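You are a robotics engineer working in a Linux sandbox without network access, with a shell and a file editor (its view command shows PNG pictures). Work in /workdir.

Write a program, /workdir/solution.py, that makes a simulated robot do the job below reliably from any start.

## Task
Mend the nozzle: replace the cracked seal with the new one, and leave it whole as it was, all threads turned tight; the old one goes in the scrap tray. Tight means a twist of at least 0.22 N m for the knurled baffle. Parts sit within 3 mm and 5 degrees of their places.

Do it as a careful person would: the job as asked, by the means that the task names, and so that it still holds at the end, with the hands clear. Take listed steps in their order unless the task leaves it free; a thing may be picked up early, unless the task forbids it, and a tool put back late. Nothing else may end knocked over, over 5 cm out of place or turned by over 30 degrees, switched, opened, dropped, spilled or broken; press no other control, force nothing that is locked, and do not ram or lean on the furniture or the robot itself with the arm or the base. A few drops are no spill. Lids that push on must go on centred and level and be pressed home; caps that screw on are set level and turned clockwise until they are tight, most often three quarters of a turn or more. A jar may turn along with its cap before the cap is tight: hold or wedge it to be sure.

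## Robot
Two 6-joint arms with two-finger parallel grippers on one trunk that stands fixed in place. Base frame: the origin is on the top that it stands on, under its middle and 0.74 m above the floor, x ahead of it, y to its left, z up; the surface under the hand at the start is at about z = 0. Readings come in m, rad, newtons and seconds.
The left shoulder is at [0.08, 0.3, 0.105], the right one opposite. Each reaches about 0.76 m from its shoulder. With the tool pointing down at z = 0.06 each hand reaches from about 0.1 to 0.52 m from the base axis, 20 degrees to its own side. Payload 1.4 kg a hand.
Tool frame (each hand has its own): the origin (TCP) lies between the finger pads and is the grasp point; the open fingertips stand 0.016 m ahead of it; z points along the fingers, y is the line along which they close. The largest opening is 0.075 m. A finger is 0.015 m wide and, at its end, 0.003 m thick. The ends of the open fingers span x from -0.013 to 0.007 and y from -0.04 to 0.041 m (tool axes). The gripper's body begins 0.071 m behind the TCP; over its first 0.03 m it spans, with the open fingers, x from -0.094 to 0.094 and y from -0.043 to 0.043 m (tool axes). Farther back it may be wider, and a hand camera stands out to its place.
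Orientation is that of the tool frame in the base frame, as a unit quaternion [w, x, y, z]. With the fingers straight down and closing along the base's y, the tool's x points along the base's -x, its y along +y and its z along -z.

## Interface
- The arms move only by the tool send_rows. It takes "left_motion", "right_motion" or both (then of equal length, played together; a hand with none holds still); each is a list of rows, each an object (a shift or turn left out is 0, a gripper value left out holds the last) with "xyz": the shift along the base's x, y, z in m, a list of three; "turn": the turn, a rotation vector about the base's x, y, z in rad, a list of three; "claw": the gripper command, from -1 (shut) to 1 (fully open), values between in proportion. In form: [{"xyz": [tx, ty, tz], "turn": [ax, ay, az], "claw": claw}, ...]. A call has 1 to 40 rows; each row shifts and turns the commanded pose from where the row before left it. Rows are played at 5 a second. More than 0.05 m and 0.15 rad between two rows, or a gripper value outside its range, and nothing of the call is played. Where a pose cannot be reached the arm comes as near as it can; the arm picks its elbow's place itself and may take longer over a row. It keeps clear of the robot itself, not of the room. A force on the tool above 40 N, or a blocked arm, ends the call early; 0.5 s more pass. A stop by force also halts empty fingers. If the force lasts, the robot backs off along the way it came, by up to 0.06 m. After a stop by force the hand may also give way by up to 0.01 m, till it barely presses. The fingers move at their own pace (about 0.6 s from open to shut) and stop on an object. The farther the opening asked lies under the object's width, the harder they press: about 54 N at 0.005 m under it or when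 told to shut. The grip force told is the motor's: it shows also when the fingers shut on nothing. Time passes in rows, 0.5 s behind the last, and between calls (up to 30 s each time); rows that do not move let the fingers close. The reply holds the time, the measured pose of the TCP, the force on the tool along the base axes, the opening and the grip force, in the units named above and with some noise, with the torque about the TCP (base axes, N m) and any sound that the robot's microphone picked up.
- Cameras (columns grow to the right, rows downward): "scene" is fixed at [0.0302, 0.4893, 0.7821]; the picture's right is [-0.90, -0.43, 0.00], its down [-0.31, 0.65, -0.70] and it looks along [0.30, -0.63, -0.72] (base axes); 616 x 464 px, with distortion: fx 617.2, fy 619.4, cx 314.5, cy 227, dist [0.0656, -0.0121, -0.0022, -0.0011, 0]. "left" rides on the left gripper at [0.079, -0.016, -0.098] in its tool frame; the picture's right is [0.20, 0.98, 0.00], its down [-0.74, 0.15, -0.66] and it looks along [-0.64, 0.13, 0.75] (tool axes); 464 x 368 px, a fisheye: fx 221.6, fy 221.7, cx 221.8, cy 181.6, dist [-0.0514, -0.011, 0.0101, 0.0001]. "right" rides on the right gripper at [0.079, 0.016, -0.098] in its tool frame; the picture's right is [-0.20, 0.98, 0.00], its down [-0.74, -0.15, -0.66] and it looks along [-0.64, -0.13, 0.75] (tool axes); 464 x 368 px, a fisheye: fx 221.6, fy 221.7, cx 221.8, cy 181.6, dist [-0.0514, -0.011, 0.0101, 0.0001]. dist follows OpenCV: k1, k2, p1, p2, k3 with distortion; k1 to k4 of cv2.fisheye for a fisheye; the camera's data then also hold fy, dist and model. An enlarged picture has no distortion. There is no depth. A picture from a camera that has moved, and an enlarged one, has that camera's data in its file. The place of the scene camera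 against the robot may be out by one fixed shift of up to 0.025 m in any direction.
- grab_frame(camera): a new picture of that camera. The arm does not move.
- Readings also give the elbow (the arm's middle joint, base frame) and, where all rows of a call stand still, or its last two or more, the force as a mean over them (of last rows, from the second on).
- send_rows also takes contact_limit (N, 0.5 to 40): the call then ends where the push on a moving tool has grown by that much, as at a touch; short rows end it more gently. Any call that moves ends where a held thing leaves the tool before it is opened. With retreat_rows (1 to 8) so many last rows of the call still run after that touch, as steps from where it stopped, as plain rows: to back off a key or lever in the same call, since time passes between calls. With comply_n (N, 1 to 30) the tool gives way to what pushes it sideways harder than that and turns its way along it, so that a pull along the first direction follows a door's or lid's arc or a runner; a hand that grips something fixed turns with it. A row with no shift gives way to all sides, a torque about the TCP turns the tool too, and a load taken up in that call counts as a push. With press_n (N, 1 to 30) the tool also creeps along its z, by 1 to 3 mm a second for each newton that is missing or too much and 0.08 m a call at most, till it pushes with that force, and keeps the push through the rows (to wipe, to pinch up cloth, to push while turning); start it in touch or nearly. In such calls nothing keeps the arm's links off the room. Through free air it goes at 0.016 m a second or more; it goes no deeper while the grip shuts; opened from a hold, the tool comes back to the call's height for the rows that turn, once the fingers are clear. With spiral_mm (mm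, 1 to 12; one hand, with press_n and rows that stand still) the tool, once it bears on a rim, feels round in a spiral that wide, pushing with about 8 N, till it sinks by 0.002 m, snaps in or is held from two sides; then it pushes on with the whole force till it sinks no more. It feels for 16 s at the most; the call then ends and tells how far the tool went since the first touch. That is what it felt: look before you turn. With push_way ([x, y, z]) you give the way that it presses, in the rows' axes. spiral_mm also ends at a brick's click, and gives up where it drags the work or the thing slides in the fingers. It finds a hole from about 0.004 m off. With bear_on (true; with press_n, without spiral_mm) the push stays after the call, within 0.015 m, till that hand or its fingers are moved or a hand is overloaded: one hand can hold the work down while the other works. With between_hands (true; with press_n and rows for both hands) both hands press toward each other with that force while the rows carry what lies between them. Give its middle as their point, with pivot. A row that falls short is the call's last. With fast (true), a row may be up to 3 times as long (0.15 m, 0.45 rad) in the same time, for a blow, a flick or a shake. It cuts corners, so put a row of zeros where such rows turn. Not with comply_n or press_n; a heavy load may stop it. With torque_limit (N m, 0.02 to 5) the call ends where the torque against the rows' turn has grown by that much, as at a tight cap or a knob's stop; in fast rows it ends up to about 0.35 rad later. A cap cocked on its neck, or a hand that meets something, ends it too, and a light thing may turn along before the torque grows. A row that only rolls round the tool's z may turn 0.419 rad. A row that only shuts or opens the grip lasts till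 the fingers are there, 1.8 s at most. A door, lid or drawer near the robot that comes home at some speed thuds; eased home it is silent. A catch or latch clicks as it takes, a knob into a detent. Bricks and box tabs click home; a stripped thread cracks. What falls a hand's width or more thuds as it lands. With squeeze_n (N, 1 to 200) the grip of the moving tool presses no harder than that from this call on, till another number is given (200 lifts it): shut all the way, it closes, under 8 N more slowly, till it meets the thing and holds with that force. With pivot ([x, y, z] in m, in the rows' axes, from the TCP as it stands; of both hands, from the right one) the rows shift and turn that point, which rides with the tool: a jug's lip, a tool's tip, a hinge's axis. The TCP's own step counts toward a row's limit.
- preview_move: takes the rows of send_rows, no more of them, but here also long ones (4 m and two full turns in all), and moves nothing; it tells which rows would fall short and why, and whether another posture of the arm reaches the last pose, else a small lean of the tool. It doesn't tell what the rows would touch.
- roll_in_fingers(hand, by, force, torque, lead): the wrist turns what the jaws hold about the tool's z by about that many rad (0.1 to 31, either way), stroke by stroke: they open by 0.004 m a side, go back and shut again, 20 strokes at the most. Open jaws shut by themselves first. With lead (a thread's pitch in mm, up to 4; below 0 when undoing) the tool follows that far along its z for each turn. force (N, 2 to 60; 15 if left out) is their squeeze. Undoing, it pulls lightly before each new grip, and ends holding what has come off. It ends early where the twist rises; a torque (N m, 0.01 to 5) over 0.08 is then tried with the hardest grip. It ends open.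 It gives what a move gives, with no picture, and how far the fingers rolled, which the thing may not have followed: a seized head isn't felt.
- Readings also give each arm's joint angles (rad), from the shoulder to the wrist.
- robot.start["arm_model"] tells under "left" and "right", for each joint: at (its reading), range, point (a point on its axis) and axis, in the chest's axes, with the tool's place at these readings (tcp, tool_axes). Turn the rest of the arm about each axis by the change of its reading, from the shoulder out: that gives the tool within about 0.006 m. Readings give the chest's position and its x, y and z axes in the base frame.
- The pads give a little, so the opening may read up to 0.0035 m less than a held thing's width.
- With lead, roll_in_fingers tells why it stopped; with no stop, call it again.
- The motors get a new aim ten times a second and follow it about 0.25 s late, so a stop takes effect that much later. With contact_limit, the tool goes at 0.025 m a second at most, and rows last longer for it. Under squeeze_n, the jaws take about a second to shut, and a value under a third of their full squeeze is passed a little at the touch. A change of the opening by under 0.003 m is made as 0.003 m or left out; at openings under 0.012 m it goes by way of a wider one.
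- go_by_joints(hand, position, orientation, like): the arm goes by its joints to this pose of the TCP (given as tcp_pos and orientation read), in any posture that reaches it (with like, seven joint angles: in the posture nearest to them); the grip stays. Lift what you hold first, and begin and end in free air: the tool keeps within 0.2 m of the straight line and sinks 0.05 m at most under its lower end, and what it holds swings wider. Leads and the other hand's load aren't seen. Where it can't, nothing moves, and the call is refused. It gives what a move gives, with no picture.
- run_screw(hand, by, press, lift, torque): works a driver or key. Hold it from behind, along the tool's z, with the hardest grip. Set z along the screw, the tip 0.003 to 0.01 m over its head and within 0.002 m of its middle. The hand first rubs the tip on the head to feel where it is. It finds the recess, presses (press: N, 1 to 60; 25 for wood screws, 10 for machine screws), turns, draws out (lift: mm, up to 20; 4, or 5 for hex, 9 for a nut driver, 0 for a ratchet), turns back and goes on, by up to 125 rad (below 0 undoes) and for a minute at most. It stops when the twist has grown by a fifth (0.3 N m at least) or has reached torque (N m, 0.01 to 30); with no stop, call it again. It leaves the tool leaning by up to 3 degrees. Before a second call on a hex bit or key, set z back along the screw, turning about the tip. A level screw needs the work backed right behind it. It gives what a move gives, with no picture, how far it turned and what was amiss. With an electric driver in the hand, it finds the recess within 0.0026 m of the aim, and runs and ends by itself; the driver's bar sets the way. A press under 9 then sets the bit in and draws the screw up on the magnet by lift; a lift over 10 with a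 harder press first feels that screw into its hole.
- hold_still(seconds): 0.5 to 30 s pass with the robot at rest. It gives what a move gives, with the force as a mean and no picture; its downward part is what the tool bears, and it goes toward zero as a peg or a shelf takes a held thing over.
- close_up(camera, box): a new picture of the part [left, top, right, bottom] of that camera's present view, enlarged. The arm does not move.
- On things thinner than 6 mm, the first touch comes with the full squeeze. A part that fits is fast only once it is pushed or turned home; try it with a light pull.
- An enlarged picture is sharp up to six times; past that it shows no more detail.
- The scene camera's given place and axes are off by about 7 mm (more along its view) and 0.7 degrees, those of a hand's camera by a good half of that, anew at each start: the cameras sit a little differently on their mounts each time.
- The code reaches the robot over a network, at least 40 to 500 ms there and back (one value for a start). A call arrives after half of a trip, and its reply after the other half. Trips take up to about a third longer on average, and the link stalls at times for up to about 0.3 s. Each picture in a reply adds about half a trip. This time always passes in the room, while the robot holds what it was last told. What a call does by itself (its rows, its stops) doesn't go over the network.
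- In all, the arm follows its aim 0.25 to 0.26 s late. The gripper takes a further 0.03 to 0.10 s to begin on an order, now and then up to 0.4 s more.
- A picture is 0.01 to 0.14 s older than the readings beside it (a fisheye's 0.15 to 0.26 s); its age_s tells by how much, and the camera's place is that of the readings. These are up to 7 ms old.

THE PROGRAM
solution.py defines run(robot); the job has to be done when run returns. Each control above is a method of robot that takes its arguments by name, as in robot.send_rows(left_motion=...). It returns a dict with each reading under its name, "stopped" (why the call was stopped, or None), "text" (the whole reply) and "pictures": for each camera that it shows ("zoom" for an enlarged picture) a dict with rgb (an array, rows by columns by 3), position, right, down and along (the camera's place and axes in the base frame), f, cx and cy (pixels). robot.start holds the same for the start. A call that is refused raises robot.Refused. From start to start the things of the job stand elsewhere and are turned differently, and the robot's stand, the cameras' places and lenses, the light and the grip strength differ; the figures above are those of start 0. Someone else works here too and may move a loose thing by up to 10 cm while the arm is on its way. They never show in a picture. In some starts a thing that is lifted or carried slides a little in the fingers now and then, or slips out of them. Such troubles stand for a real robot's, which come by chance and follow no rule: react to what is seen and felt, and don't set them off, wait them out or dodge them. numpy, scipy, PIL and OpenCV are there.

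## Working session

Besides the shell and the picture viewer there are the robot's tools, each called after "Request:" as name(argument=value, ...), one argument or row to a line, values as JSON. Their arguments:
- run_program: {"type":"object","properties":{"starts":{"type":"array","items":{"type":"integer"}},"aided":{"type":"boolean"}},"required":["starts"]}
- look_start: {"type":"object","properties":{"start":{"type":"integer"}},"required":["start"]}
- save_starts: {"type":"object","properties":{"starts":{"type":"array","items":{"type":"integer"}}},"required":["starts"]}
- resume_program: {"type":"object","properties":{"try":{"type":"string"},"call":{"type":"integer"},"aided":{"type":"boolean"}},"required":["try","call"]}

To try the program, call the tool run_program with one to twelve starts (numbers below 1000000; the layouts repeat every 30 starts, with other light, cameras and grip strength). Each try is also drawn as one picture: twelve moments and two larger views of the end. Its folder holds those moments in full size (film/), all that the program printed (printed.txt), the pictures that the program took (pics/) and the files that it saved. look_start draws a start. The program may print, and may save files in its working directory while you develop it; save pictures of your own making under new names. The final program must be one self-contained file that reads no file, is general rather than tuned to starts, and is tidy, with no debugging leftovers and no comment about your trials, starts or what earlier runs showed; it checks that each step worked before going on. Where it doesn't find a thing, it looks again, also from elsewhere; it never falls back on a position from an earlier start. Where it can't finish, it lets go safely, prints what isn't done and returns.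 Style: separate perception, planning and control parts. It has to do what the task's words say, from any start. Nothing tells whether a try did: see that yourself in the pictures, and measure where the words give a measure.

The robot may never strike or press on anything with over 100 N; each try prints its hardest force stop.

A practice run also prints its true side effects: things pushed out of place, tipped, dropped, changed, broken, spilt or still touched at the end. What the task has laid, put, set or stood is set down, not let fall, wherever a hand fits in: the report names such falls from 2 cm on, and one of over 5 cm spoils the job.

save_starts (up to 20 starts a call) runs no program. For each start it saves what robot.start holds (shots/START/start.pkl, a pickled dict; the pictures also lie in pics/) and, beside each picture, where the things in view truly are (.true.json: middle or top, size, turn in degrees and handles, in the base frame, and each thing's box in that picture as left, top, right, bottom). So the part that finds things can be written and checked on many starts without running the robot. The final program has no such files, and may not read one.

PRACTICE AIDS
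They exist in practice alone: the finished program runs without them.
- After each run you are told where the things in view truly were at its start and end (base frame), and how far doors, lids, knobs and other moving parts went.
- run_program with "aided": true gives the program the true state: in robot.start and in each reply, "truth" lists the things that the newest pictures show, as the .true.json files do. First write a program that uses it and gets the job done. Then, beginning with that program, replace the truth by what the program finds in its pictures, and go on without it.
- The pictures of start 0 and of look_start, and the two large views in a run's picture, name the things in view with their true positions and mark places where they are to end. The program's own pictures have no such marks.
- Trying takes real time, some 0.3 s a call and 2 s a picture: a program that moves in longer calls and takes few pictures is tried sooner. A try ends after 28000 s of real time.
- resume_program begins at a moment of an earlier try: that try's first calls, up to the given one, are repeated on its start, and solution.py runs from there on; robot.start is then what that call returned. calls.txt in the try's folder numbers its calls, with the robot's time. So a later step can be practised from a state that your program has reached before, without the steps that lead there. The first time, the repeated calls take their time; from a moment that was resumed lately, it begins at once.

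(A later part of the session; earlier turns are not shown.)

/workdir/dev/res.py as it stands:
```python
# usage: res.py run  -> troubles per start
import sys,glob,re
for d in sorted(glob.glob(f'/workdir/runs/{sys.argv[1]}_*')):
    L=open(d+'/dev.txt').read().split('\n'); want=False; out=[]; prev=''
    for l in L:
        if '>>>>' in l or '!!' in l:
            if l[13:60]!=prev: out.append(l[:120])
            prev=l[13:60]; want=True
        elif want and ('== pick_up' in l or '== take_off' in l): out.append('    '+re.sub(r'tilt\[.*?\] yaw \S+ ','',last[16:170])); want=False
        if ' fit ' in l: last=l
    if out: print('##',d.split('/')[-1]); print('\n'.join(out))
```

Request:
run_program(
  starts=[36,37,38,42,43,45,46,48,50,51,52,53],
  aided=true,
)

```text
start 36: the program ran to its end; ended at 685 s after 346 calls; force stops 0; side effects: none; picture: runs/033_start36/film.png
truly, at the start (base frame, m): new seal middle [0.163, 0.038, 0.006], turned 131.0 degrees; flow ring middle [0.28, -0.065, 0.054], turned -90.0 degrees; pattern sleeve middle [0.28, -0.065, 0.078], turned -90.0 degrees; toothed ring middle [0.28, -0.065, 0.1], turned -90.0 degrees; knurled baffle middle [0.28, -0.065, 0.114], turned -90.0 degrees; cracked seal middle [0.28, -0.065, 0.042], turned -90.0 degrees; scrap tray top [0.285, -0.305, 0.004], turned -90.0 degrees; scrap tray middle [0.285, -0.305, 0.015], turned -90.0 degrees; leaflet middle [0.519, -0.031, 0.133], turned -86.0 degrees
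truly, at the end (base frame, m): new seal middle [0.281, -0.065, 0.041], turned -180.0 degrees; flow ring middle [0.281, -0.065, 0.054], turned -89.0 degrees; pattern sleeve middle [0.28, -0.065, 0.078], turned -88.0 degrees; toothed ring middle [0.279, -0.066, 0.1], turned -89.0 degrees; knurled baffle middle [0.28, -0.065, 0.114], turned -148.0 degrees; cracked seal middle [0.283, -0.308, 0.01], turned -137.0 degrees; scrap tray top [0.285, -0.305, 0.004], turned -90.0 degrees; scrap tray middle [0.285, -0.305, 0.015], turned -90.0 degrees; leaflet middle [0.519, -0.031, 0.133], turned -86.0 degrees; gauge rest middle [0.325, 0.8, 0.01], turned -90.0 degrees
The nozzle is mended.
calls 346 pics 72 sim 685 cpu 126

start 37: the program ran to its end; ended at 834 s after 369 calls; force stops 0; side effects: none; picture: runs/033_start37/film.png
truly, at the start (base frame, m): new seal middle [0.33, 0.017, 0.006], turned -49.0 degrees; flow ring middle [0.28, -0.115, 0.054], turned -90.0 degrees; pattern sleeve middle [0.28, -0.115, 0.078], turned -90.0 degrees; toothed ring middle [0.28, -0.115, 0.1], turned -90.0 degrees; knurled baffle middle [0.28, -0.115, 0.114], turned -90.0 degrees; cracked seal middle [0.28, -0.115, 0.042], turned -90.0 degrees; scrap tray top [0.285, -0.355, 0.004], turned -90.0 degrees; leaflet middle [0.518, -0.204, 0.133], turned -83.0 degrees; scrap tray middle [0.285, -0.355, 0.015], turned -90.0 degrees
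truly, at the end (base frame, m): new seal middle [0.28, -0.115, 0.041], turned -5.0 degrees; flow ring middle [0.28, -0.116, 0.054], turned -150.0 degrees; pattern sleeve middle [0.28, -0.116, 0.078], turned -91.0 degrees; toothed ring middle [0.28, -0.116, 0.1], turned -94.0 degrees; knurled baffle middle [0.28, -0.115, 0.114], turned -154.0 degrees; cracked seal middle [0.283, -0.356, 0.01], turned -132.0 degrees; scrap tray top [0.285, -0.355, 0.004], turned -90.0 degrees; scrap tray middle [0.285, -0.355, 0.015], turned -90.0 degrees; leaflet middle [0.518, -0.204, 0.133], turned -83.0 degrees; gauge rest middle [0.325, 0.75, 0.01], turned -90.0 degrees
Trying to put on the flow ring: the flow ring is no longer where it was.
The nozzle is mended.
calls 369 pics 80 sim 834 cpu 115

start 38: the program ran to its end; ended at 736 s after 396 calls; force stops 0; side effects: none; picture: runs/033_start38/film.png
truly, at the start (base frame, m): new seal middle [0.31, -0.124, 0.006], turned -119.0 degrees; flow ring middle [0.23, -0.065, 0.054], turned -90.0 degrees; pattern sleeve middle [0.23, -0.065, 0.078], turned -90.0 degrees; toothed ring middle [0.23, -0.065, 0.1], turned -90.0 degrees; knurled baffle middle [0.23, -0.065, 0.114], turned -90.0 degrees; cracked seal middle [0.23, -0.065, 0.042], turned -90.0 degrees; scrap tray top [0.235, -0.305, 0.004], turned -90.0 degrees; scrap tray middle [0.235, -0.305, 0.015], turned -90.0 degrees; leaflet middle [0.514, -0.054, 0.133], turned -108.0 degrees
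truly, at the end (base frame, m): new seal middle [0.231, -0.065, 0.041], turned -5.0 degrees; flow ring middle [0.229, -0.065, 0.054], turned -89.0 degrees; pattern sleeve middle [0.229, -0.065, 0.078], turned -90.0 degrees; toothed ring middle [0.23, -0.064, 0.1], turned -90.0 degrees; knurled baffle middle [0.23, -0.065, 0.114], turned -154.0 degrees; cracked seal middle [0.232, -0.315, 0.01], turned -144.0 degrees; scrap tray top [0.234, -0.313, 0.004], turned -90.0 degrees; scrap tray middle [0.234, -0.313, 0.015], turned -90.0 degrees; leaflet middle [0.514, -0.054, 0.133], turned -108.0 degrees
Trying to put on the new seal: the new seal is no longer where it was.
The nozzle is mended.
calls 396 pics 84 sim 736 cpu 121

start 42: the program ran to its end; ended at 708 s after 364 calls; force stops 0; side effects: none; picture: runs/033_start42/film.png
truly, at the start (base frame, m): new seal middle [0.202, 0.129, 0.006], turned -68.0 degrees; flow ring middle [0.28, -0.065, 0.054], turned -90.0 degrees; pattern sleeve middle [0.28, -0.065, 0.078], turned -90.0 degrees; toothed ring middle [0.28, -0.065, 0.1], turned -90.0 degrees; knurled baffle middle [0.28, -0.065, 0.114], turned -90.0 degrees; cracked seal middle [0.28, -0.065, 0.042], turned -90.0 degrees; scrap tray top [0.285, -0.305, 0.004], turned -90.0 degrees; scrap tray middle [0.285, -0.305, 0.015], turned -90.0 degrees; leaflet middle [0.588, -0.103, 0.133], turned -97.0 degrees
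truly, at the end (base frame, m): new seal middle [0.28, -0.065, 0.041], turned -21.0 degrees; flow ring middle [0.281, -0.065, 0.054], turned -89.0 degrees; pattern sleeve middle [0.279, -0.066, 0.078], turned -88.0 degrees; toothed ring middle [0.279, -0.066, 0.1], turned -88.0 degrees; knurled baffle middle [0.28, -0.065, 0.114], turned -146.0 degrees; cracked seal middle [0.282, -0.313, 0.01], turned -135.0 degrees; scrap tray top [0.285, -0.311, 0.004], turned -90.0 degrees; scrap tray middle [0.285, -0.311, 0.015], turned -90.0 degrees; leaflet middle [0.588, -0.103, 0.133], turned -97.0 degrees; gauge rest middle [0.325, 0.8, 0.01], turned -90.0 degrees
The nozzle is mended.
calls 364 pics 72 sim 708 cpu 90

start 43: the program ran to its end; ended at 787 s after 375 calls; force stops 0; side effects: none; picture: runs/033_start43/film.png
truly, at the start (base frame, m): new seal middle [0.231, 0.076, 0.006], turned 169.0 degrees; flow ring middle [0.23, -0.065, 0.054], turned -90.0 degrees; pattern sleeve middle [0.23, -0.065, 0.078], turned -90.0 degrees; toothed ring middle [0.23, -0.065, 0.1], turned -90.0 degrees; knurled baffle middle [0.23, -0.065, 0.114], turned -90.0 degrees; scrap tray top [0.235, -0.305, 0.004], turned -90.0 degrees; scrap tray middle [0.235, -0.305, 0.015], turned -90.0 degrees; leaflet middle [0.528, 0.061, 0.133], turned -102.0 degrees
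truly, at the end (base frame, m): new seal middle [0.23, -0.065, 0.041], turned -142.0 degrees; flow ring middle [0.23, -0.064, 0.054], turned -90.0 degrees; pattern sleeve middle [0.23, -0.064, 0.078], turned -21.0 degrees; toothed ring middle [0.229, -0.065, 0.1], turned -90.0 degrees; knurled baffle middle [0.23, -0.065, 0.114], turned -157.0 degrees; cracked seal middle [0.233, -0.313, 0.01], turned -143.0 degrees; scrap tray top [0.235, -0.312, 0.004], turned -90.0 degrees; scrap tray middle [0.235, -0.312, 0.015], turned -90.0 degrees
Trying to take off the pattern sleeve: the pattern sleeve is not between the fingers.
The nozzle is mended.
calls 375 pics 81 sim 787 cpu 136

start 45: the program ran to its end; ended at 818 s after 349 calls; force stops 0; side effects: none; picture: runs/033_start45/film.png
truly, at the start (base frame, m): new seal middle [0.246, -0.015, 0.006], turned -168.0 degrees; flow ring middle [0.315, -0.131, 0.054], turned -45.0 degrees; pattern sleeve middle [0.315, -0.131, 0.078], turned -45.0 degrees; toothed ring middle [0.315, -0.131, 0.1], turned -45.0 degrees; knurled baffle middle [0.315, -0.131, 0.114], turned -45.0 degrees; cracked seal middle [0.315, -0.131, 0.042], turned -45.0 degrees; scrap tray top [0.488, -0.297, 0.004], turned -45.0 degrees; scrap tray middle [0.488, -0.297, 0.015], turned -45.0 degrees; leaflet middle [0.466, 0.049, 0.133], turned -36.0 degrees
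truly, at the end (base frame, m): new seal middle [0.314, -0.132, 0.041], turned -134.0 degrees; flow ring middle [0.316, -0.131, 0.054], turned -44.0 degrees; pattern sleeve middle [0.314, -0.132, 0.078], turned -41.0 degrees; toothed ring middle [0.314, -0.131, 0.1], turned -40.0 degrees; knurled baffle middle [0.315, -0.131, 0.114], turned -105.0 degrees; cracked seal middle [0.486, -0.297, 0.01], turned -44.0 degrees; scrap tray top [0.488, -0.297, 0.004], turned -45.0 degrees; scrap tray middle [0.488, -0.297, 0.015], turned -45.0 degrees; leaflet middle [0.466, 0.049, 0.133], turned -36.0 degrees
The nozzle is mended.
calls 349 pics 72 sim 817 cpu 93

start 46: the program ran to its end; ended at 851 s after 423 calls; force stops 0; side effects: none; picture: runs/033_start46/film.png
truly, at the start (base frame, m): new seal middle [0.194, 0.097, 0.006], turned 165.0 degrees; flow ring middle [0.23, -0.065, 0.054], turned -90.0 degrees; pattern sleeve middle [0.23, -0.065, 0.078], turned -90.0 degrees; toothed ring middle [0.23, -0.065, 0.1], turned -90.0 degrees; knurled baffle middle [0.23, -0.065, 0.114], turned -90.0 degrees; cracked seal middle [0.23, -0.065, 0.042], turned -90.0 degrees; scrap tray top [0.235, -0.305, 0.004], turned -90.0 degrees; scrap tray middle [0.235, -0.305, 0.015], turned -90.0 degrees; leaflet middle [0.512, -0.126, 0.133], turned -104.0 degrees
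truly, at the end (base frame, m): new seal middle [0.23, -0.066, 0.041], turned -141.0 degrees; flow ring middle [0.23, -0.066, 0.054], turned -89.0 degrees; pattern sleeve middle [0.229, -0.066, 0.078], turned -89.0 degrees; toothed ring middle [0.229, -0.066, 0.1], turned -89.0 degrees; knurled baffle middle [0.23, -0.065, 0.114], turned -149.0 degrees; cracked seal middle [0.231, -0.313, 0.01], turned -144.0 degrees; scrap tray top [0.235, -0.311, 0.004], turned -90.0 degrees; scrap tray middle [0.235, -0.311, 0.015], turned -90.0 degrees; leaflet middle [0.512, -0.126, 0.133], turned -104.0 degrees
The nozzle is mended.
calls 423 pics 72 sim 851 cpu 103

start 48: the program ran to its end; ended at 670 s after 345 calls; force stops 0; side effects: none; picture: runs/033_start48/film.png
truly, at the start (base frame, m): new seal middle [0.169, -0.072, 0.006], turned 105.0 degrees; flow ring middle [0.315, -0.131, 0.054], turned -45.0 degrees; pattern sleeve middle [0.315, -0.131, 0.078], turned -45.0 degrees; toothed ring middle [0.315, -0.131, 0.1], turned -45.0 degrees; knurled baffle middle [0.315, -0.131, 0.114], turned -45.0 degrees; cracked seal middle [0.315, -0.131, 0.042], turned -45.0 degrees; scrap tray top [0.488, -0.297, 0.004], turned -45.0 degrees; scrap tray middle [0.488, -0.297, 0.015], turned -45.0 degrees; leaflet middle [0.511, 0.125, 0.133], turned -46.0 degrees
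truly, at the end (base frame, m): new seal middle [0.315, -0.132, 0.041], turned 139.0 degrees; flow ring middle [0.315, -0.131, 0.054], turned -44.0 degrees; pattern sleeve middle [0.315, -0.132, 0.078], turned -43.0 degrees; toothed ring middle [0.315, -0.132, 0.1], turned -44.0 degrees; knurled baffle middle [0.315, -0.131, 0.114], turned -129.0 degrees; cracked seal middle [0.49, -0.298, 0.01], turned -46.0 degrees; scrap tray top [0.489, -0.3, 0.004], turned -45.0 degrees; scrap tray middle [0.489, -0.3, 0.015], turned -45.0 degrees
The nozzle is mended.
calls 345 pics 72 sim 670 cpu 104

start 50: the program ran to its end; ended at 754 s after 387 calls; force stops 0; side effects: none; picture: runs/033_start50/film.png
truly, at the start (base frame, m): new seal middle [0.229, 0.067, 0.006], turned -37.0 degrees; flow ring middle [0.28, -0.115, 0.054], turned -90.0 degrees; pattern sleeve middle [0.28, -0.115, 0.078], turned -90.0 degrees; toothed ring middle [0.28, -0.115, 0.1], turned -90.0 degrees; knurled baffle middle [0.28, -0.115, 0.114], turned -90.0 degrees; cracked seal middle [0.28, -0.115, 0.042], turned -90.0 degrees; scrap tray top [0.285, -0.355, 0.004], turned -90.0 degrees; scrap tray middle [0.285, -0.355, 0.015], turned -90.0 degrees; leaflet middle [0.588, -0.096, 0.133], turned -86.0 degrees
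truly, at the end (base frame, m): new seal middle [0.28, -0.115, 0.042], turned 3.0 degrees; flow ring middle [0.281, -0.114, 0.054], turned -93.0 degrees; pattern sleeve middle [0.279, -0.115, 0.078], turned -133.0 degrees; toothed ring middle [0.279, -0.115, 0.1], turned -151.0 degrees; knurled baffle middle [0.28, -0.115, 0.114], turned -139.0 degrees; cracked seal middle [0.284, -0.363, 0.01], turned -132.0 degrees; scrap tray top [0.284, -0.364, 0.004], turned -90.0 degrees; scrap tray middle [0.284, -0.364, 0.015], turned -90.0 degrees; gauge rest middle [0.325, 0.75, 0.01], turned -90.0 degrees; leaflet middle [0.588, -0.096, 0.133], turned -86.0 degrees
The nozzle is mended.
calls 387 pics 74 sim 754 cpu 111

start 51: the program ran to its end; ended at 748 s after 357 calls; force stops 0; side effects: none; picture: runs/033_start51/film.png
truly, at the start (base frame, m): new seal middle [0.163, -0.022, 0.006], turned -177.0 degrees; flow ring middle [0.23, -0.165, 0.054], turned -90.0 degrees; pattern sleeve middle [0.23, -0.165, 0.078], turned -90.0 degrees; toothed ring middle [0.23, -0.165, 0.1], turned -90.0 degrees; knurled baffle middle [0.23, -0.165, 0.114], turned -90.0 degrees; scrap tray top [0.235, -0.405, 0.004], turned -90.0 degrees; leaflet middle [0.503, -0.275, 0.133], turned -103.0 degrees; scrap tray middle [0.235, -0.405, 0.015], turned -90.0 degrees; gauge rest middle [0.275, 0.7, 0.01], turned -90.0 degrees
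truly, at the end (base frame, m): new seal middle [0.229, -0.165, 0.041], turned -139.0 degrees; flow ring middle [0.23, -0.166, 0.054], turned -92.0 degrees; pattern sleeve middle [0.23, -0.165, 0.078], turned -95.0 degrees; toothed ring middle [0.23, -0.165, 0.1], turned -96.0 degrees; knurled baffle middle [0.23, -0.165, 0.114], turned -175.0 degrees; cracked seal middle [0.233, -0.411, 0.01], turned -135.0 degrees; scrap tray top [0.234, -0.41, 0.004], turned -90.0 degrees; scrap tray middle [0.234, -0.41, 0.015], turned -90.0 degrees; leaflet middle [0.503, -0.275, 0.133], turned -103.0 degrees; gauge rest middle [0.275, 0.7, 0.01], turned -90.0 degrees
The nozzle is mended.
calls 357 pics 72 sim 748 cpu 96

start 52: the program ran to its end; ended at 752 s after 340 calls; force stops 0; side effects: none; picture: runs/033_start52/film.png
truly, at the start (base frame, m): new seal middle [0.152, -0.034, 0.006], turned 122.0 degrees; flow ring middle [0.28, -0.065, 0.054], turned -90.0 degrees; pattern sleeve middle [0.28, -0.065, 0.078], turned -90.0 degrees; toothed ring middle [0.28, -0.065, 0.1], turned -90.0 degrees; knurled baffle middle [0.28, -0.065, 0.114], turned -90.0 degrees; cracked seal middle [0.28, -0.065, 0.042], turned -90.0 degrees; scrap tray top [0.285, -0.305, 0.004], turned -90.0 degrees; scrap tray middle [0.285, -0.305, 0.015], turned -90.0 degrees; leaflet middle [0.595, -0.064, 0.133], turned -94.0 degrees
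truly, at the end (base frame, m): new seal middle [0.28, -0.065, 0.041], turned 169.0 degrees; flow ring middle [0.281, -0.065, 0.054], turned -89.0 degrees; pattern sleeve middle [0.281, -0.066, 0.078], turned -89.0 degrees; toothed ring middle [0.281, -0.066, 0.1], turned -88.0 degrees; knurled baffle middle [0.28, -0.065, 0.114], turned -151.0 degrees; cracked seal middle [0.283, -0.311, 0.01], turned -134.0 degrees; scrap tray top [0.285, -0.31, 0.004], turned -90.0 degrees; scrap tray middle [0.285, -0.31, 0.015], turned -90.0 degrees; gauge rest middle [0.325, 0.8, 0.01], turned -90.0 degrees; leaflet middle [0.595, -0.064, 0.133], turned -94.0 degrees
The nozzle is mended.
calls 340 pics 72 sim 752 cpu 121

start 53: the program ran to its end; ended at 721 s after 358 calls; force stops 0; side effects: none; picture: runs/033_start53/film.png
truly, at the start (base frame, m): new seal middle [0.207, 0.0, 0.006], turned 138.0 degrees; flow ring middle [0.23, -0.115, 0.054], turned -90.0 degrees; pattern sleeve middle [0.23, -0.115, 0.078], turned -90.0 degrees; toothed ring middle [0.23, -0.115, 0.1], turned -90.0 degrees; knurled baffle middle [0.23, -0.115, 0.114], turned -90.0 degrees; cracked seal middle [0.23, -0.115, 0.042], turned -90.0 degrees; scrap tray top [0.235, -0.355, 0.004], turned -90.0 degrees; scrap tray middle [0.235, -0.355, 0.015], turned -90.0 degrees; leaflet middle [0.522, -0.079, 0.133], turned -94.0 degrees
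truly, at the end (base frame, m): new seal middle [0.23, -0.116, 0.041], turned -176.0 degrees; flow ring middle [0.231, -0.115, 0.054], turned -89.0 degrees; pattern sleeve middle [0.229, -0.116, 0.078], turned -89.0 degrees; toothed ring middle [0.229, -0.116, 0.1], turned -92.0 degrees; knurled baffle middle [0.23, -0.115, 0.114], turned -166.0 degrees; cracked seal middle [0.233, -0.358, 0.01], turned -135.0 degrees; scrap tray top [0.235, -0.357, 0.004], turned -90.0 degrees; scrap tray middle [0.235, -0.357, 0.015], turned -90.0 degrees; leaflet middle [0.522, -0.079, 0.133], turned -94.0 degrees
The nozzle is mended.
calls 358 pics 72 sim 721 cpu 116
```

```bash
cd /workdir && python3 dev/res.py 033
```

```text
## 033_start37
[206  452.6] !! pick_up the flow ring is no longer where it was gap 0.0702
    fit #49 flow ring 0.77 [ 380.4 -567.7    0.1] T1 true[ 384. -565.    0.] yaw 171.0 tilt 0
## 033_start38
[194  368.0] !! pick_up the new seal is no longer where it was gap 0.0634
    fit #47 new seal 0.88 [322.6 145.    2.9] T1 true[318. 140.   0.] yaw -59.0 tilt 0
## 033_start43
[117  266.4] !! set_down the pattern sleeve is not between the fingers gap 0.0413
    fit #29 pattern sleeve 0.94 [ 103.2 -125.6    0. ] T0 true[ 102. -127.    0.] yaw -77.0 tilt 0
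```

```bash
cd /workdir && cp -r src bak/src_v4 && wc -l src/*.py && cat mk.sh && cat src/j_job.py
```

```text
  127 src/a_geometry.py
  120 src/b_shapes.py
  156 src/c_fit.py
   91 src/d_search.py
  156 src/e_things.py
  174 src/f_reach.py
  216 src/g_plan.py
  155 src/h_arm.py
  202 src/i_eyes.py
  312 src/j_job.py
 1709 total
#!/bin/bash
cd /workdir; cat src/*.py dev/wrap.py "$@" > solution.py; python3 -m py_compile solution.py
# ======================================================================================
# Control, part 3: the job
# ======================================================================================

TRIES = 6
SEATED = 3 * MM
STROKE, MOST_STROKES = 1.9, 12
BINDING, TIGHT = 0.2, 0.5  # N m as the wrist reads them, its own friction of some 0.1 N m included


class Job:
    """Takes the nozzle apart, scraps the cracked seal and builds the nozzle up with the new one."""

    def __init__(self, robot):
        self.arm, self.idle_arm = Arm(robot, "right"), Arm(robot, "left")
        self.reach = self.arm.reach
        self.bench = Bench([self.arm.chain.base, self.idle_arm.chain.base])
        self.planner = Planner(self.reach, self.bench, self.arm.may_go)
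        self.eyes = Eyes(self.arm, self.bench, self.planner)
        self.steps = [("make room for the working arm", self.make_room, None),
                      ("find the things", self.eyes.survey, None),
                      ("bring the new seal within easy reach", self.bring_near, NEW_SEAL),
                      *((f"take off the {part.name}", self.put_aside, part) for part in WORN_STACK[:0:-1]),
                      ("put the cracked seal in the scrap tray", self.scrap, OLD_SEAL),
                      *((f"put on the {part.name}", self.put_on, part) for part in MENDED_STACK),
                      ("turn the baffle tight", self.tighten, BAFFLE),
                      ("see that the cracked seal is still in the tray", self.scrap, OLD_SEAL)]

    def run(self):
        """Work through the steps; one that does not work is begun again from what is seen then."""
        while self.steps:
            name, step, part = self.steps[0]
            for attempt in range(TRIES):
                try:
                    if attempt:
                        self.get_clear(part)
                    step(part) if part else step()
                    break
                except Trouble as trouble:
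                    print(f"Trying to {name}: {trouble}.")
            else:
                raise Trouble(f"no way was found to {name}")
            self.steps.pop(0)

    def get_clear(self, part):
        """Raise the hand from the work. A loose part that it does not hold has to be looked for anew."""
        arm = self.arm
        self.bench.places.pop(part, None)
        if arm.load and arm.load in self.bench.stack or part and not arm.load:
            arm.open(part.opening)
        arm.rise(max(LOOKING_HEIGHT - arm.tool[2, 3], 0.002))

    def withdraw(self):
        """Set down what is still held, and draw the hand back from the work."""
        arm = self.arm
        self.get_clear(arm.load)
        if arm.load:
            self.set_down(arm.load, self.planner.parking)
        arm.travel(self.reach.leaned(hand_at(polar(self.reach.base, 0.2, 0, 0.19), 0)))

    # ---- the steps

    def make_room(self):
        """Draw the idle hand in close to its shoulder, and swing it round to the side."""
        arm = self.idle_arm
        places = [(0.17, bearing) for bearing in np.linspace(0, 1.6, 9)] + [(0.22, 1.6)]
        path = [hand_at(polar(arm.chain.base, radius, bearing, 0.14), bearing) for radius, bearing in places]
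        try:
            arm.follow(path, stride=0.02)
        except Trouble as trouble:
            print(f"The idle arm stays where it has got to: {trouble}.")

    def bring_near(self, part):
        if not self.arm.load:
            self.eyes.locate(part)
        if self.arm.load or tilt_of(self.planner.grasp(part, self.bench.places[part]) @ FINGERS_DOWN) > 4 * DEG:
            self.put_aside(part)

    def put_aside(self, part):
        self.take(part)
        self.set_down(part, self.planner.parking)

    def scrap(self, part):
        arm, bench = self.arm, self.bench
        if not arm.load:
            self.eyes.visit(TRAY)
            if part in bench.places:
                self.eyes.see(part, bench.places[part])
            self.eyes.locate(part)
        if not bench.in_tray(part):
            self.take(part)
            self.eyes.visit(TRAY)
            self.set_down(part, self.planner.scrapping)
            if not (self.eyes.see(TRAY, bench.places[TRAY]) and bench.in_tray(part)):
                raise Trouble(f"the {part.name} is not in the tray")

    def put_on(self, part):
        if not self.arm.load:
            self.eyes.locate(part)
        if part not in self.bench.stack or not self.is_seated(part, part.thread):
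            self.take(part)
            if tilt_of(FINGERS_DOWN @ self.arm.held) > 7 * DEG:
                self.put_aside(part)
                self.take(part)
            if tilt_of(FINGERS_DOWN @ self.arm.held) > 16 * DEG:
                raise Trouble(f"the {part.name} sits askew in the fingers")
            self.slide_on(part)
            if not self.is_seated(part, part.thread):
                raise Trouble(f"the {part.name} is not on its seat")

    def tighten(self, part):
        """Screw the baffle down stroke by stroke till it binds, and then turn it tight."""
        arm = self.arm
        self.put_on(part)
        nozzle, foot = self.reach_for(part)
        for _ in range(MOST_STROKES):
            self.grip_for_stroke(part, nozzle, foot, STROKE)
            free = arm.follow(self.stroke(part, nozzle, foot, STROKE, -STROKE), torque_limit=BINDING)
            show(arm, "stroke", nozzle[:3, 3])
            turned = STROKE - wrap(yaw_of_hand(arm.tool) - self.reach.bearing(nozzle))
            foot = max(foot - PITCH * turned / (2 * np.pi), part.seat)
            arm.open(part.opening)
            if (not free or foot == part.seat) and self.nip_up(part, nozzle, foot):
                break
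        else:
            raise Trouble(f"the {part.name} does not go tight")
        if not self.is_seated(part):
            self.put_aside(part)
            raise Trouble(f"the {part.name} went tight above its seat")

    def nip_up(self, part, nozzle, foot):
        """Turn the baffle on in small steps. Tells whether the twist twice in a row was enough."""
        arm, twists = self.arm, [0.0]
        self.grip_for_stroke(part, nozzle, foot, 0.4, squeeze=45)
        while len(twists) < 20 and min(twists[-2:]) < TIGHT and (len(twists) < 8 or max(twists) > 1.5 * BINDING):
            arm.follow([arm.tool @ pose(rot(Z * 0.04))])
            twists.append(arm.torque[2])
        note("   twists", np.array(twists))
        arm.open(part.opening)
        return min(twists[-2:]) >= TIGHT

    # ---- work at the nozzle

    def look_at_stem(self, part):
        """The nozzle's place and how high the part's foot stands on it, or None if it is not there."""
        nozzle, place = self.eyes.on_stem(part)
        if place is None:
            self.bench.stack.remove(part)
            raise Trouble(f"the {part.name} is not on the stem")
        return nozzle, (inv(nozzle) @ place)[2, 3]

    def is_seated(self, part, unscrewed=0.0):
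        _, foot = self.look_at_stem(part)
        return foot < part.seat + unscrewed + SEATED

    def reach_for(self, part):
        """Bring the open fingers down round the uppermost part on the stem."""
        arm = self.arm
        arm.open(part.opening)
        nozzle, foot = self.look_at_stem(part)
        foot = max(foot, part.seat)
        arm.approach(self.reach.leaned(grasp_on(part, self.planner.on_axis(nozzle, foot + part.height + 0.004))))
        nozzle = self.eyes.see_nozzle()
        if arm.lower(grasp_on(part, self.planner.on_axis(nozzle, foot))) > 4 * MM:
            raise Trouble(f"the fingers do not get round the {part.name}")
        return nozzle, foot

    def take_off(self, part):
        arm = self.arm
        nozzle, foot = self.reach_for(part)
        if part.thread:
            self.unscrew(part, nozzle, foot)
        else:
            arm.settle(grasp_on(part, self.planner.on_axis(nozzle, foot)))
            arm.grip(part, self.planner.on_axis(nozzle, foot))
        self.bench.stack.remove(part)
        arm.rise(STUD_TOP + 0.008 - (arm.tool @ arm.held)[2, 3])

    def stroke(self, part, nozzle, foot, first, last):
        """The hand's poses as it turns the baffle from one roll to another and follows the thread."""
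        return [grasp_on(part, self.planner.on_axis(nozzle, foot + PITCH * (roll - first) / (2 * np.pi)), roll)
                for roll in np.linspace(first, last, 3)[1:]]

    def grip_for_stroke(self, part, nozzle, foot, roll, squeeze=None):
        arm, place = self.arm, self.planner.on_axis(nozzle, foot)
        arm.follow([grasp_on(part, place), grasp_on(part, place, roll)], swing=0.3, fast=True)
        arm.settle(grasp_on(part, place, roll))
        arm.grip(part, place @ upright((0, 0, 0), roll), squeeze)

    def unscrew(self, part, nozzle, foot):
        """Turn the baffle back stroke by stroke, till it follows a light pull."""
        arm = self.arm
        for _ in range(MOST_STROKES):
            self.grip_for_stroke(part, nozzle, foot, -STROKE)
            path = self.stroke(part, nozzle, foot, -STROKE, STROKE)
            arm.follow(path)
            show(arm, "stroke", nozzle[:3, 3])
            foot = min(foot + PITCH * STROKE / np.pi, part.seat + part.thread)
            if foot > part.seat + 0.8 * part.thread:
                before = arm.tool[2, 3]
                arm.follow([shift(z=0.006) @ arm.tool], stride=0.002, contact_limit=10)
                show(arm, "pull", nozzle[:3, 3])
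                if arm.tool[2, 3] - before > 3 * MM:
                    return
                arm.follow(path[-1:])
            arm.open(part.opening)
        raise Trouble(f"the {part.name} does not come off")

    def over_stem(self, nozzle, foot):
        """The tool's pose that has the held part on the stem's axis, turned as it was if that can be."""
        place = self.planner.on_axis(nozzle, foot)
        roll = yaw_of_hand(inv(self.arm.held))
        return self.reach.leaned(place @ upright((0, 0, 0), -roll if abs(roll) > 65 * DEG else 0) @ inv(self.arm.held))

    def slide_on(self, part):
        """Thread the held part on to the stem, lower it to its seat and let go."""
        arm = self.arm
        mouth = STUD_TOP if part.thread else STEM_TOP
        arm.travel(self.over_stem(self.bench.nozzle, STUD_TOP + 0.008))
        nozzle = self.eyes.see_nozzle()
        arm.settle(self.over_stem(nozzle, mouth + 0.005))
        nozzle = self.eyes.see_nozzle()
        arm.settle(self.over_stem(nozzle, mouth + 0.003))
        bottom = part.seat + part.thread
        for foot, force in ((max(mouth - 0.01, bottom), 12), (bottom, 12 if part.thread else 18)):
            short = arm.lower(self.over_stem(nozzle, foot - 1.5 * MM), force)
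            show(arm, "lower", nozzle[:3, 3])
            if short > 1.5 * MM + SEATED:
                raise Trouble(f"the {part.name} catches on the stem")
        arm.open(part.opening)
        self.bench.stack.append(part)
        arm.rise(LOOKING_HEIGHT - arm.tool[2, 3])

    # ---- work on the table

    def take(self, part):
        """Get a part into the fingers, from wherever it is, and measure how it sits there."""
        if not self.arm.load:
            self.eyes.locate(part)
            self.take_off(part) if part in self.bench.stack else self.pick_up(part)
        self.eyes.see_load()

    def pick_up(self, part):
        arm, places = self.arm, self.bench.places
        arm.open(part.opening)
        grip = inv(places[part]) @ self.planner.grasp(part, places[part])
        for move, height in ((arm.travel, 0.07), (arm.approach, part.height + 0.008)):
            move(self.reach.leaned(shift(z=height) @ places[part] @ grip))
            if not self.eyes.see(part, places[part]):
                raise Trouble(f"the {part.name} is no longer where it was")
        grasp = places[part] @ grip
        arm.settle(self.reach.leaned(shift(z=part.height + 0.003) @ grasp), within=1.5 * MM)
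        if arm.lower(grasp) > 5 * MM:
            raise Trouble(f"the fingers do not get round the {part.name}")
        arm.settle(grasp, within=1 * MM)
        arm.grip(part, places.pop(part))
        arm.rise(0.04)

    def rest(self, part, goal):
        """Lower the held part till it rests where this pose of the tool puts it. Returns its pose."""
        arm = self.arm
        arm.travel(self.reach.leaned(shift(z=0.05) @ goal))
        arm.approach(self.reach.leaned(shift(z=0.03) @ goal))
        if arm.lower(shift(z=-4 * MM) @ goal) > 0.02:
            self.bench.barred.append(part.middle(goal @ arm.held))
            raise Trouble(f"something is in the way of the {part.name}")
        return arm.tool @ arm.held

    def regrip(self, part, goal):
        """Stand the held part on its rim and take it anew from nearer its top. The fingers stay round it
        meanwhile, so that it cannot roll away."""
        arm, planned = self.arm, goal @ self.arm.held
        try:
            grasp = self.planner.grasp(part, planned, [yaw_of_hand(inv(arm.held))])
        except Trouble:
            self.bench.barred.append(part.middle(planned))
            raise
        place = self.rest(part, goal)
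        grasp = shift(*(part.middle(place) - part.middle(planned))) @ grasp
        arm.open(2 * part.radius + 0.012)
        arm.follow([shift(z=4 * MM) @ grasp], swing=0.1)
        arm.settle(grasp, within=2 * MM)
        arm.grip(part, place)
        arm.rise(0.04)
        self.eyes.see_load()

    def set_down(self, part, plan):
        """Set the held part down as this method of the planner chooses, let go and see where it stands."""
        arm = self.arm
        goal = plan(part, arm.held)
        while abs((goal @ arm.held)[2, 2]) < 0.5:
            self.regrip(part, goal)
            goal = plan(part, arm.held)
        place = self.rest(part, goal)
        arm.open(part.opening)
        arm.rise(0.05)
        guess = part.resting(levelled(place), np.r_[part.middle(place)[:2], part.lowest(place) + 1.5 * MM])
        if not self.eyes.see(part, guess, 0.012 + 0.012 * np.sin(tilt_of(place))):
            raise Trouble(f"the {part.name} is not where it was set down")


def run(robot):
    job = Job(robot)
    try:
        job.run()
        print("The nozzle is mended.")
    except (Trouble, robot.Refused) as trouble:
        print(f"Stopped: {trouble}. Not done: {'; '.join(name for name, _, _ in job.steps)}.")
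    try:
        job.withdraw()
    except (Trouble, robot.Refused) as trouble:
        print(f"The hand could not be drawn back: {trouble}.")
```

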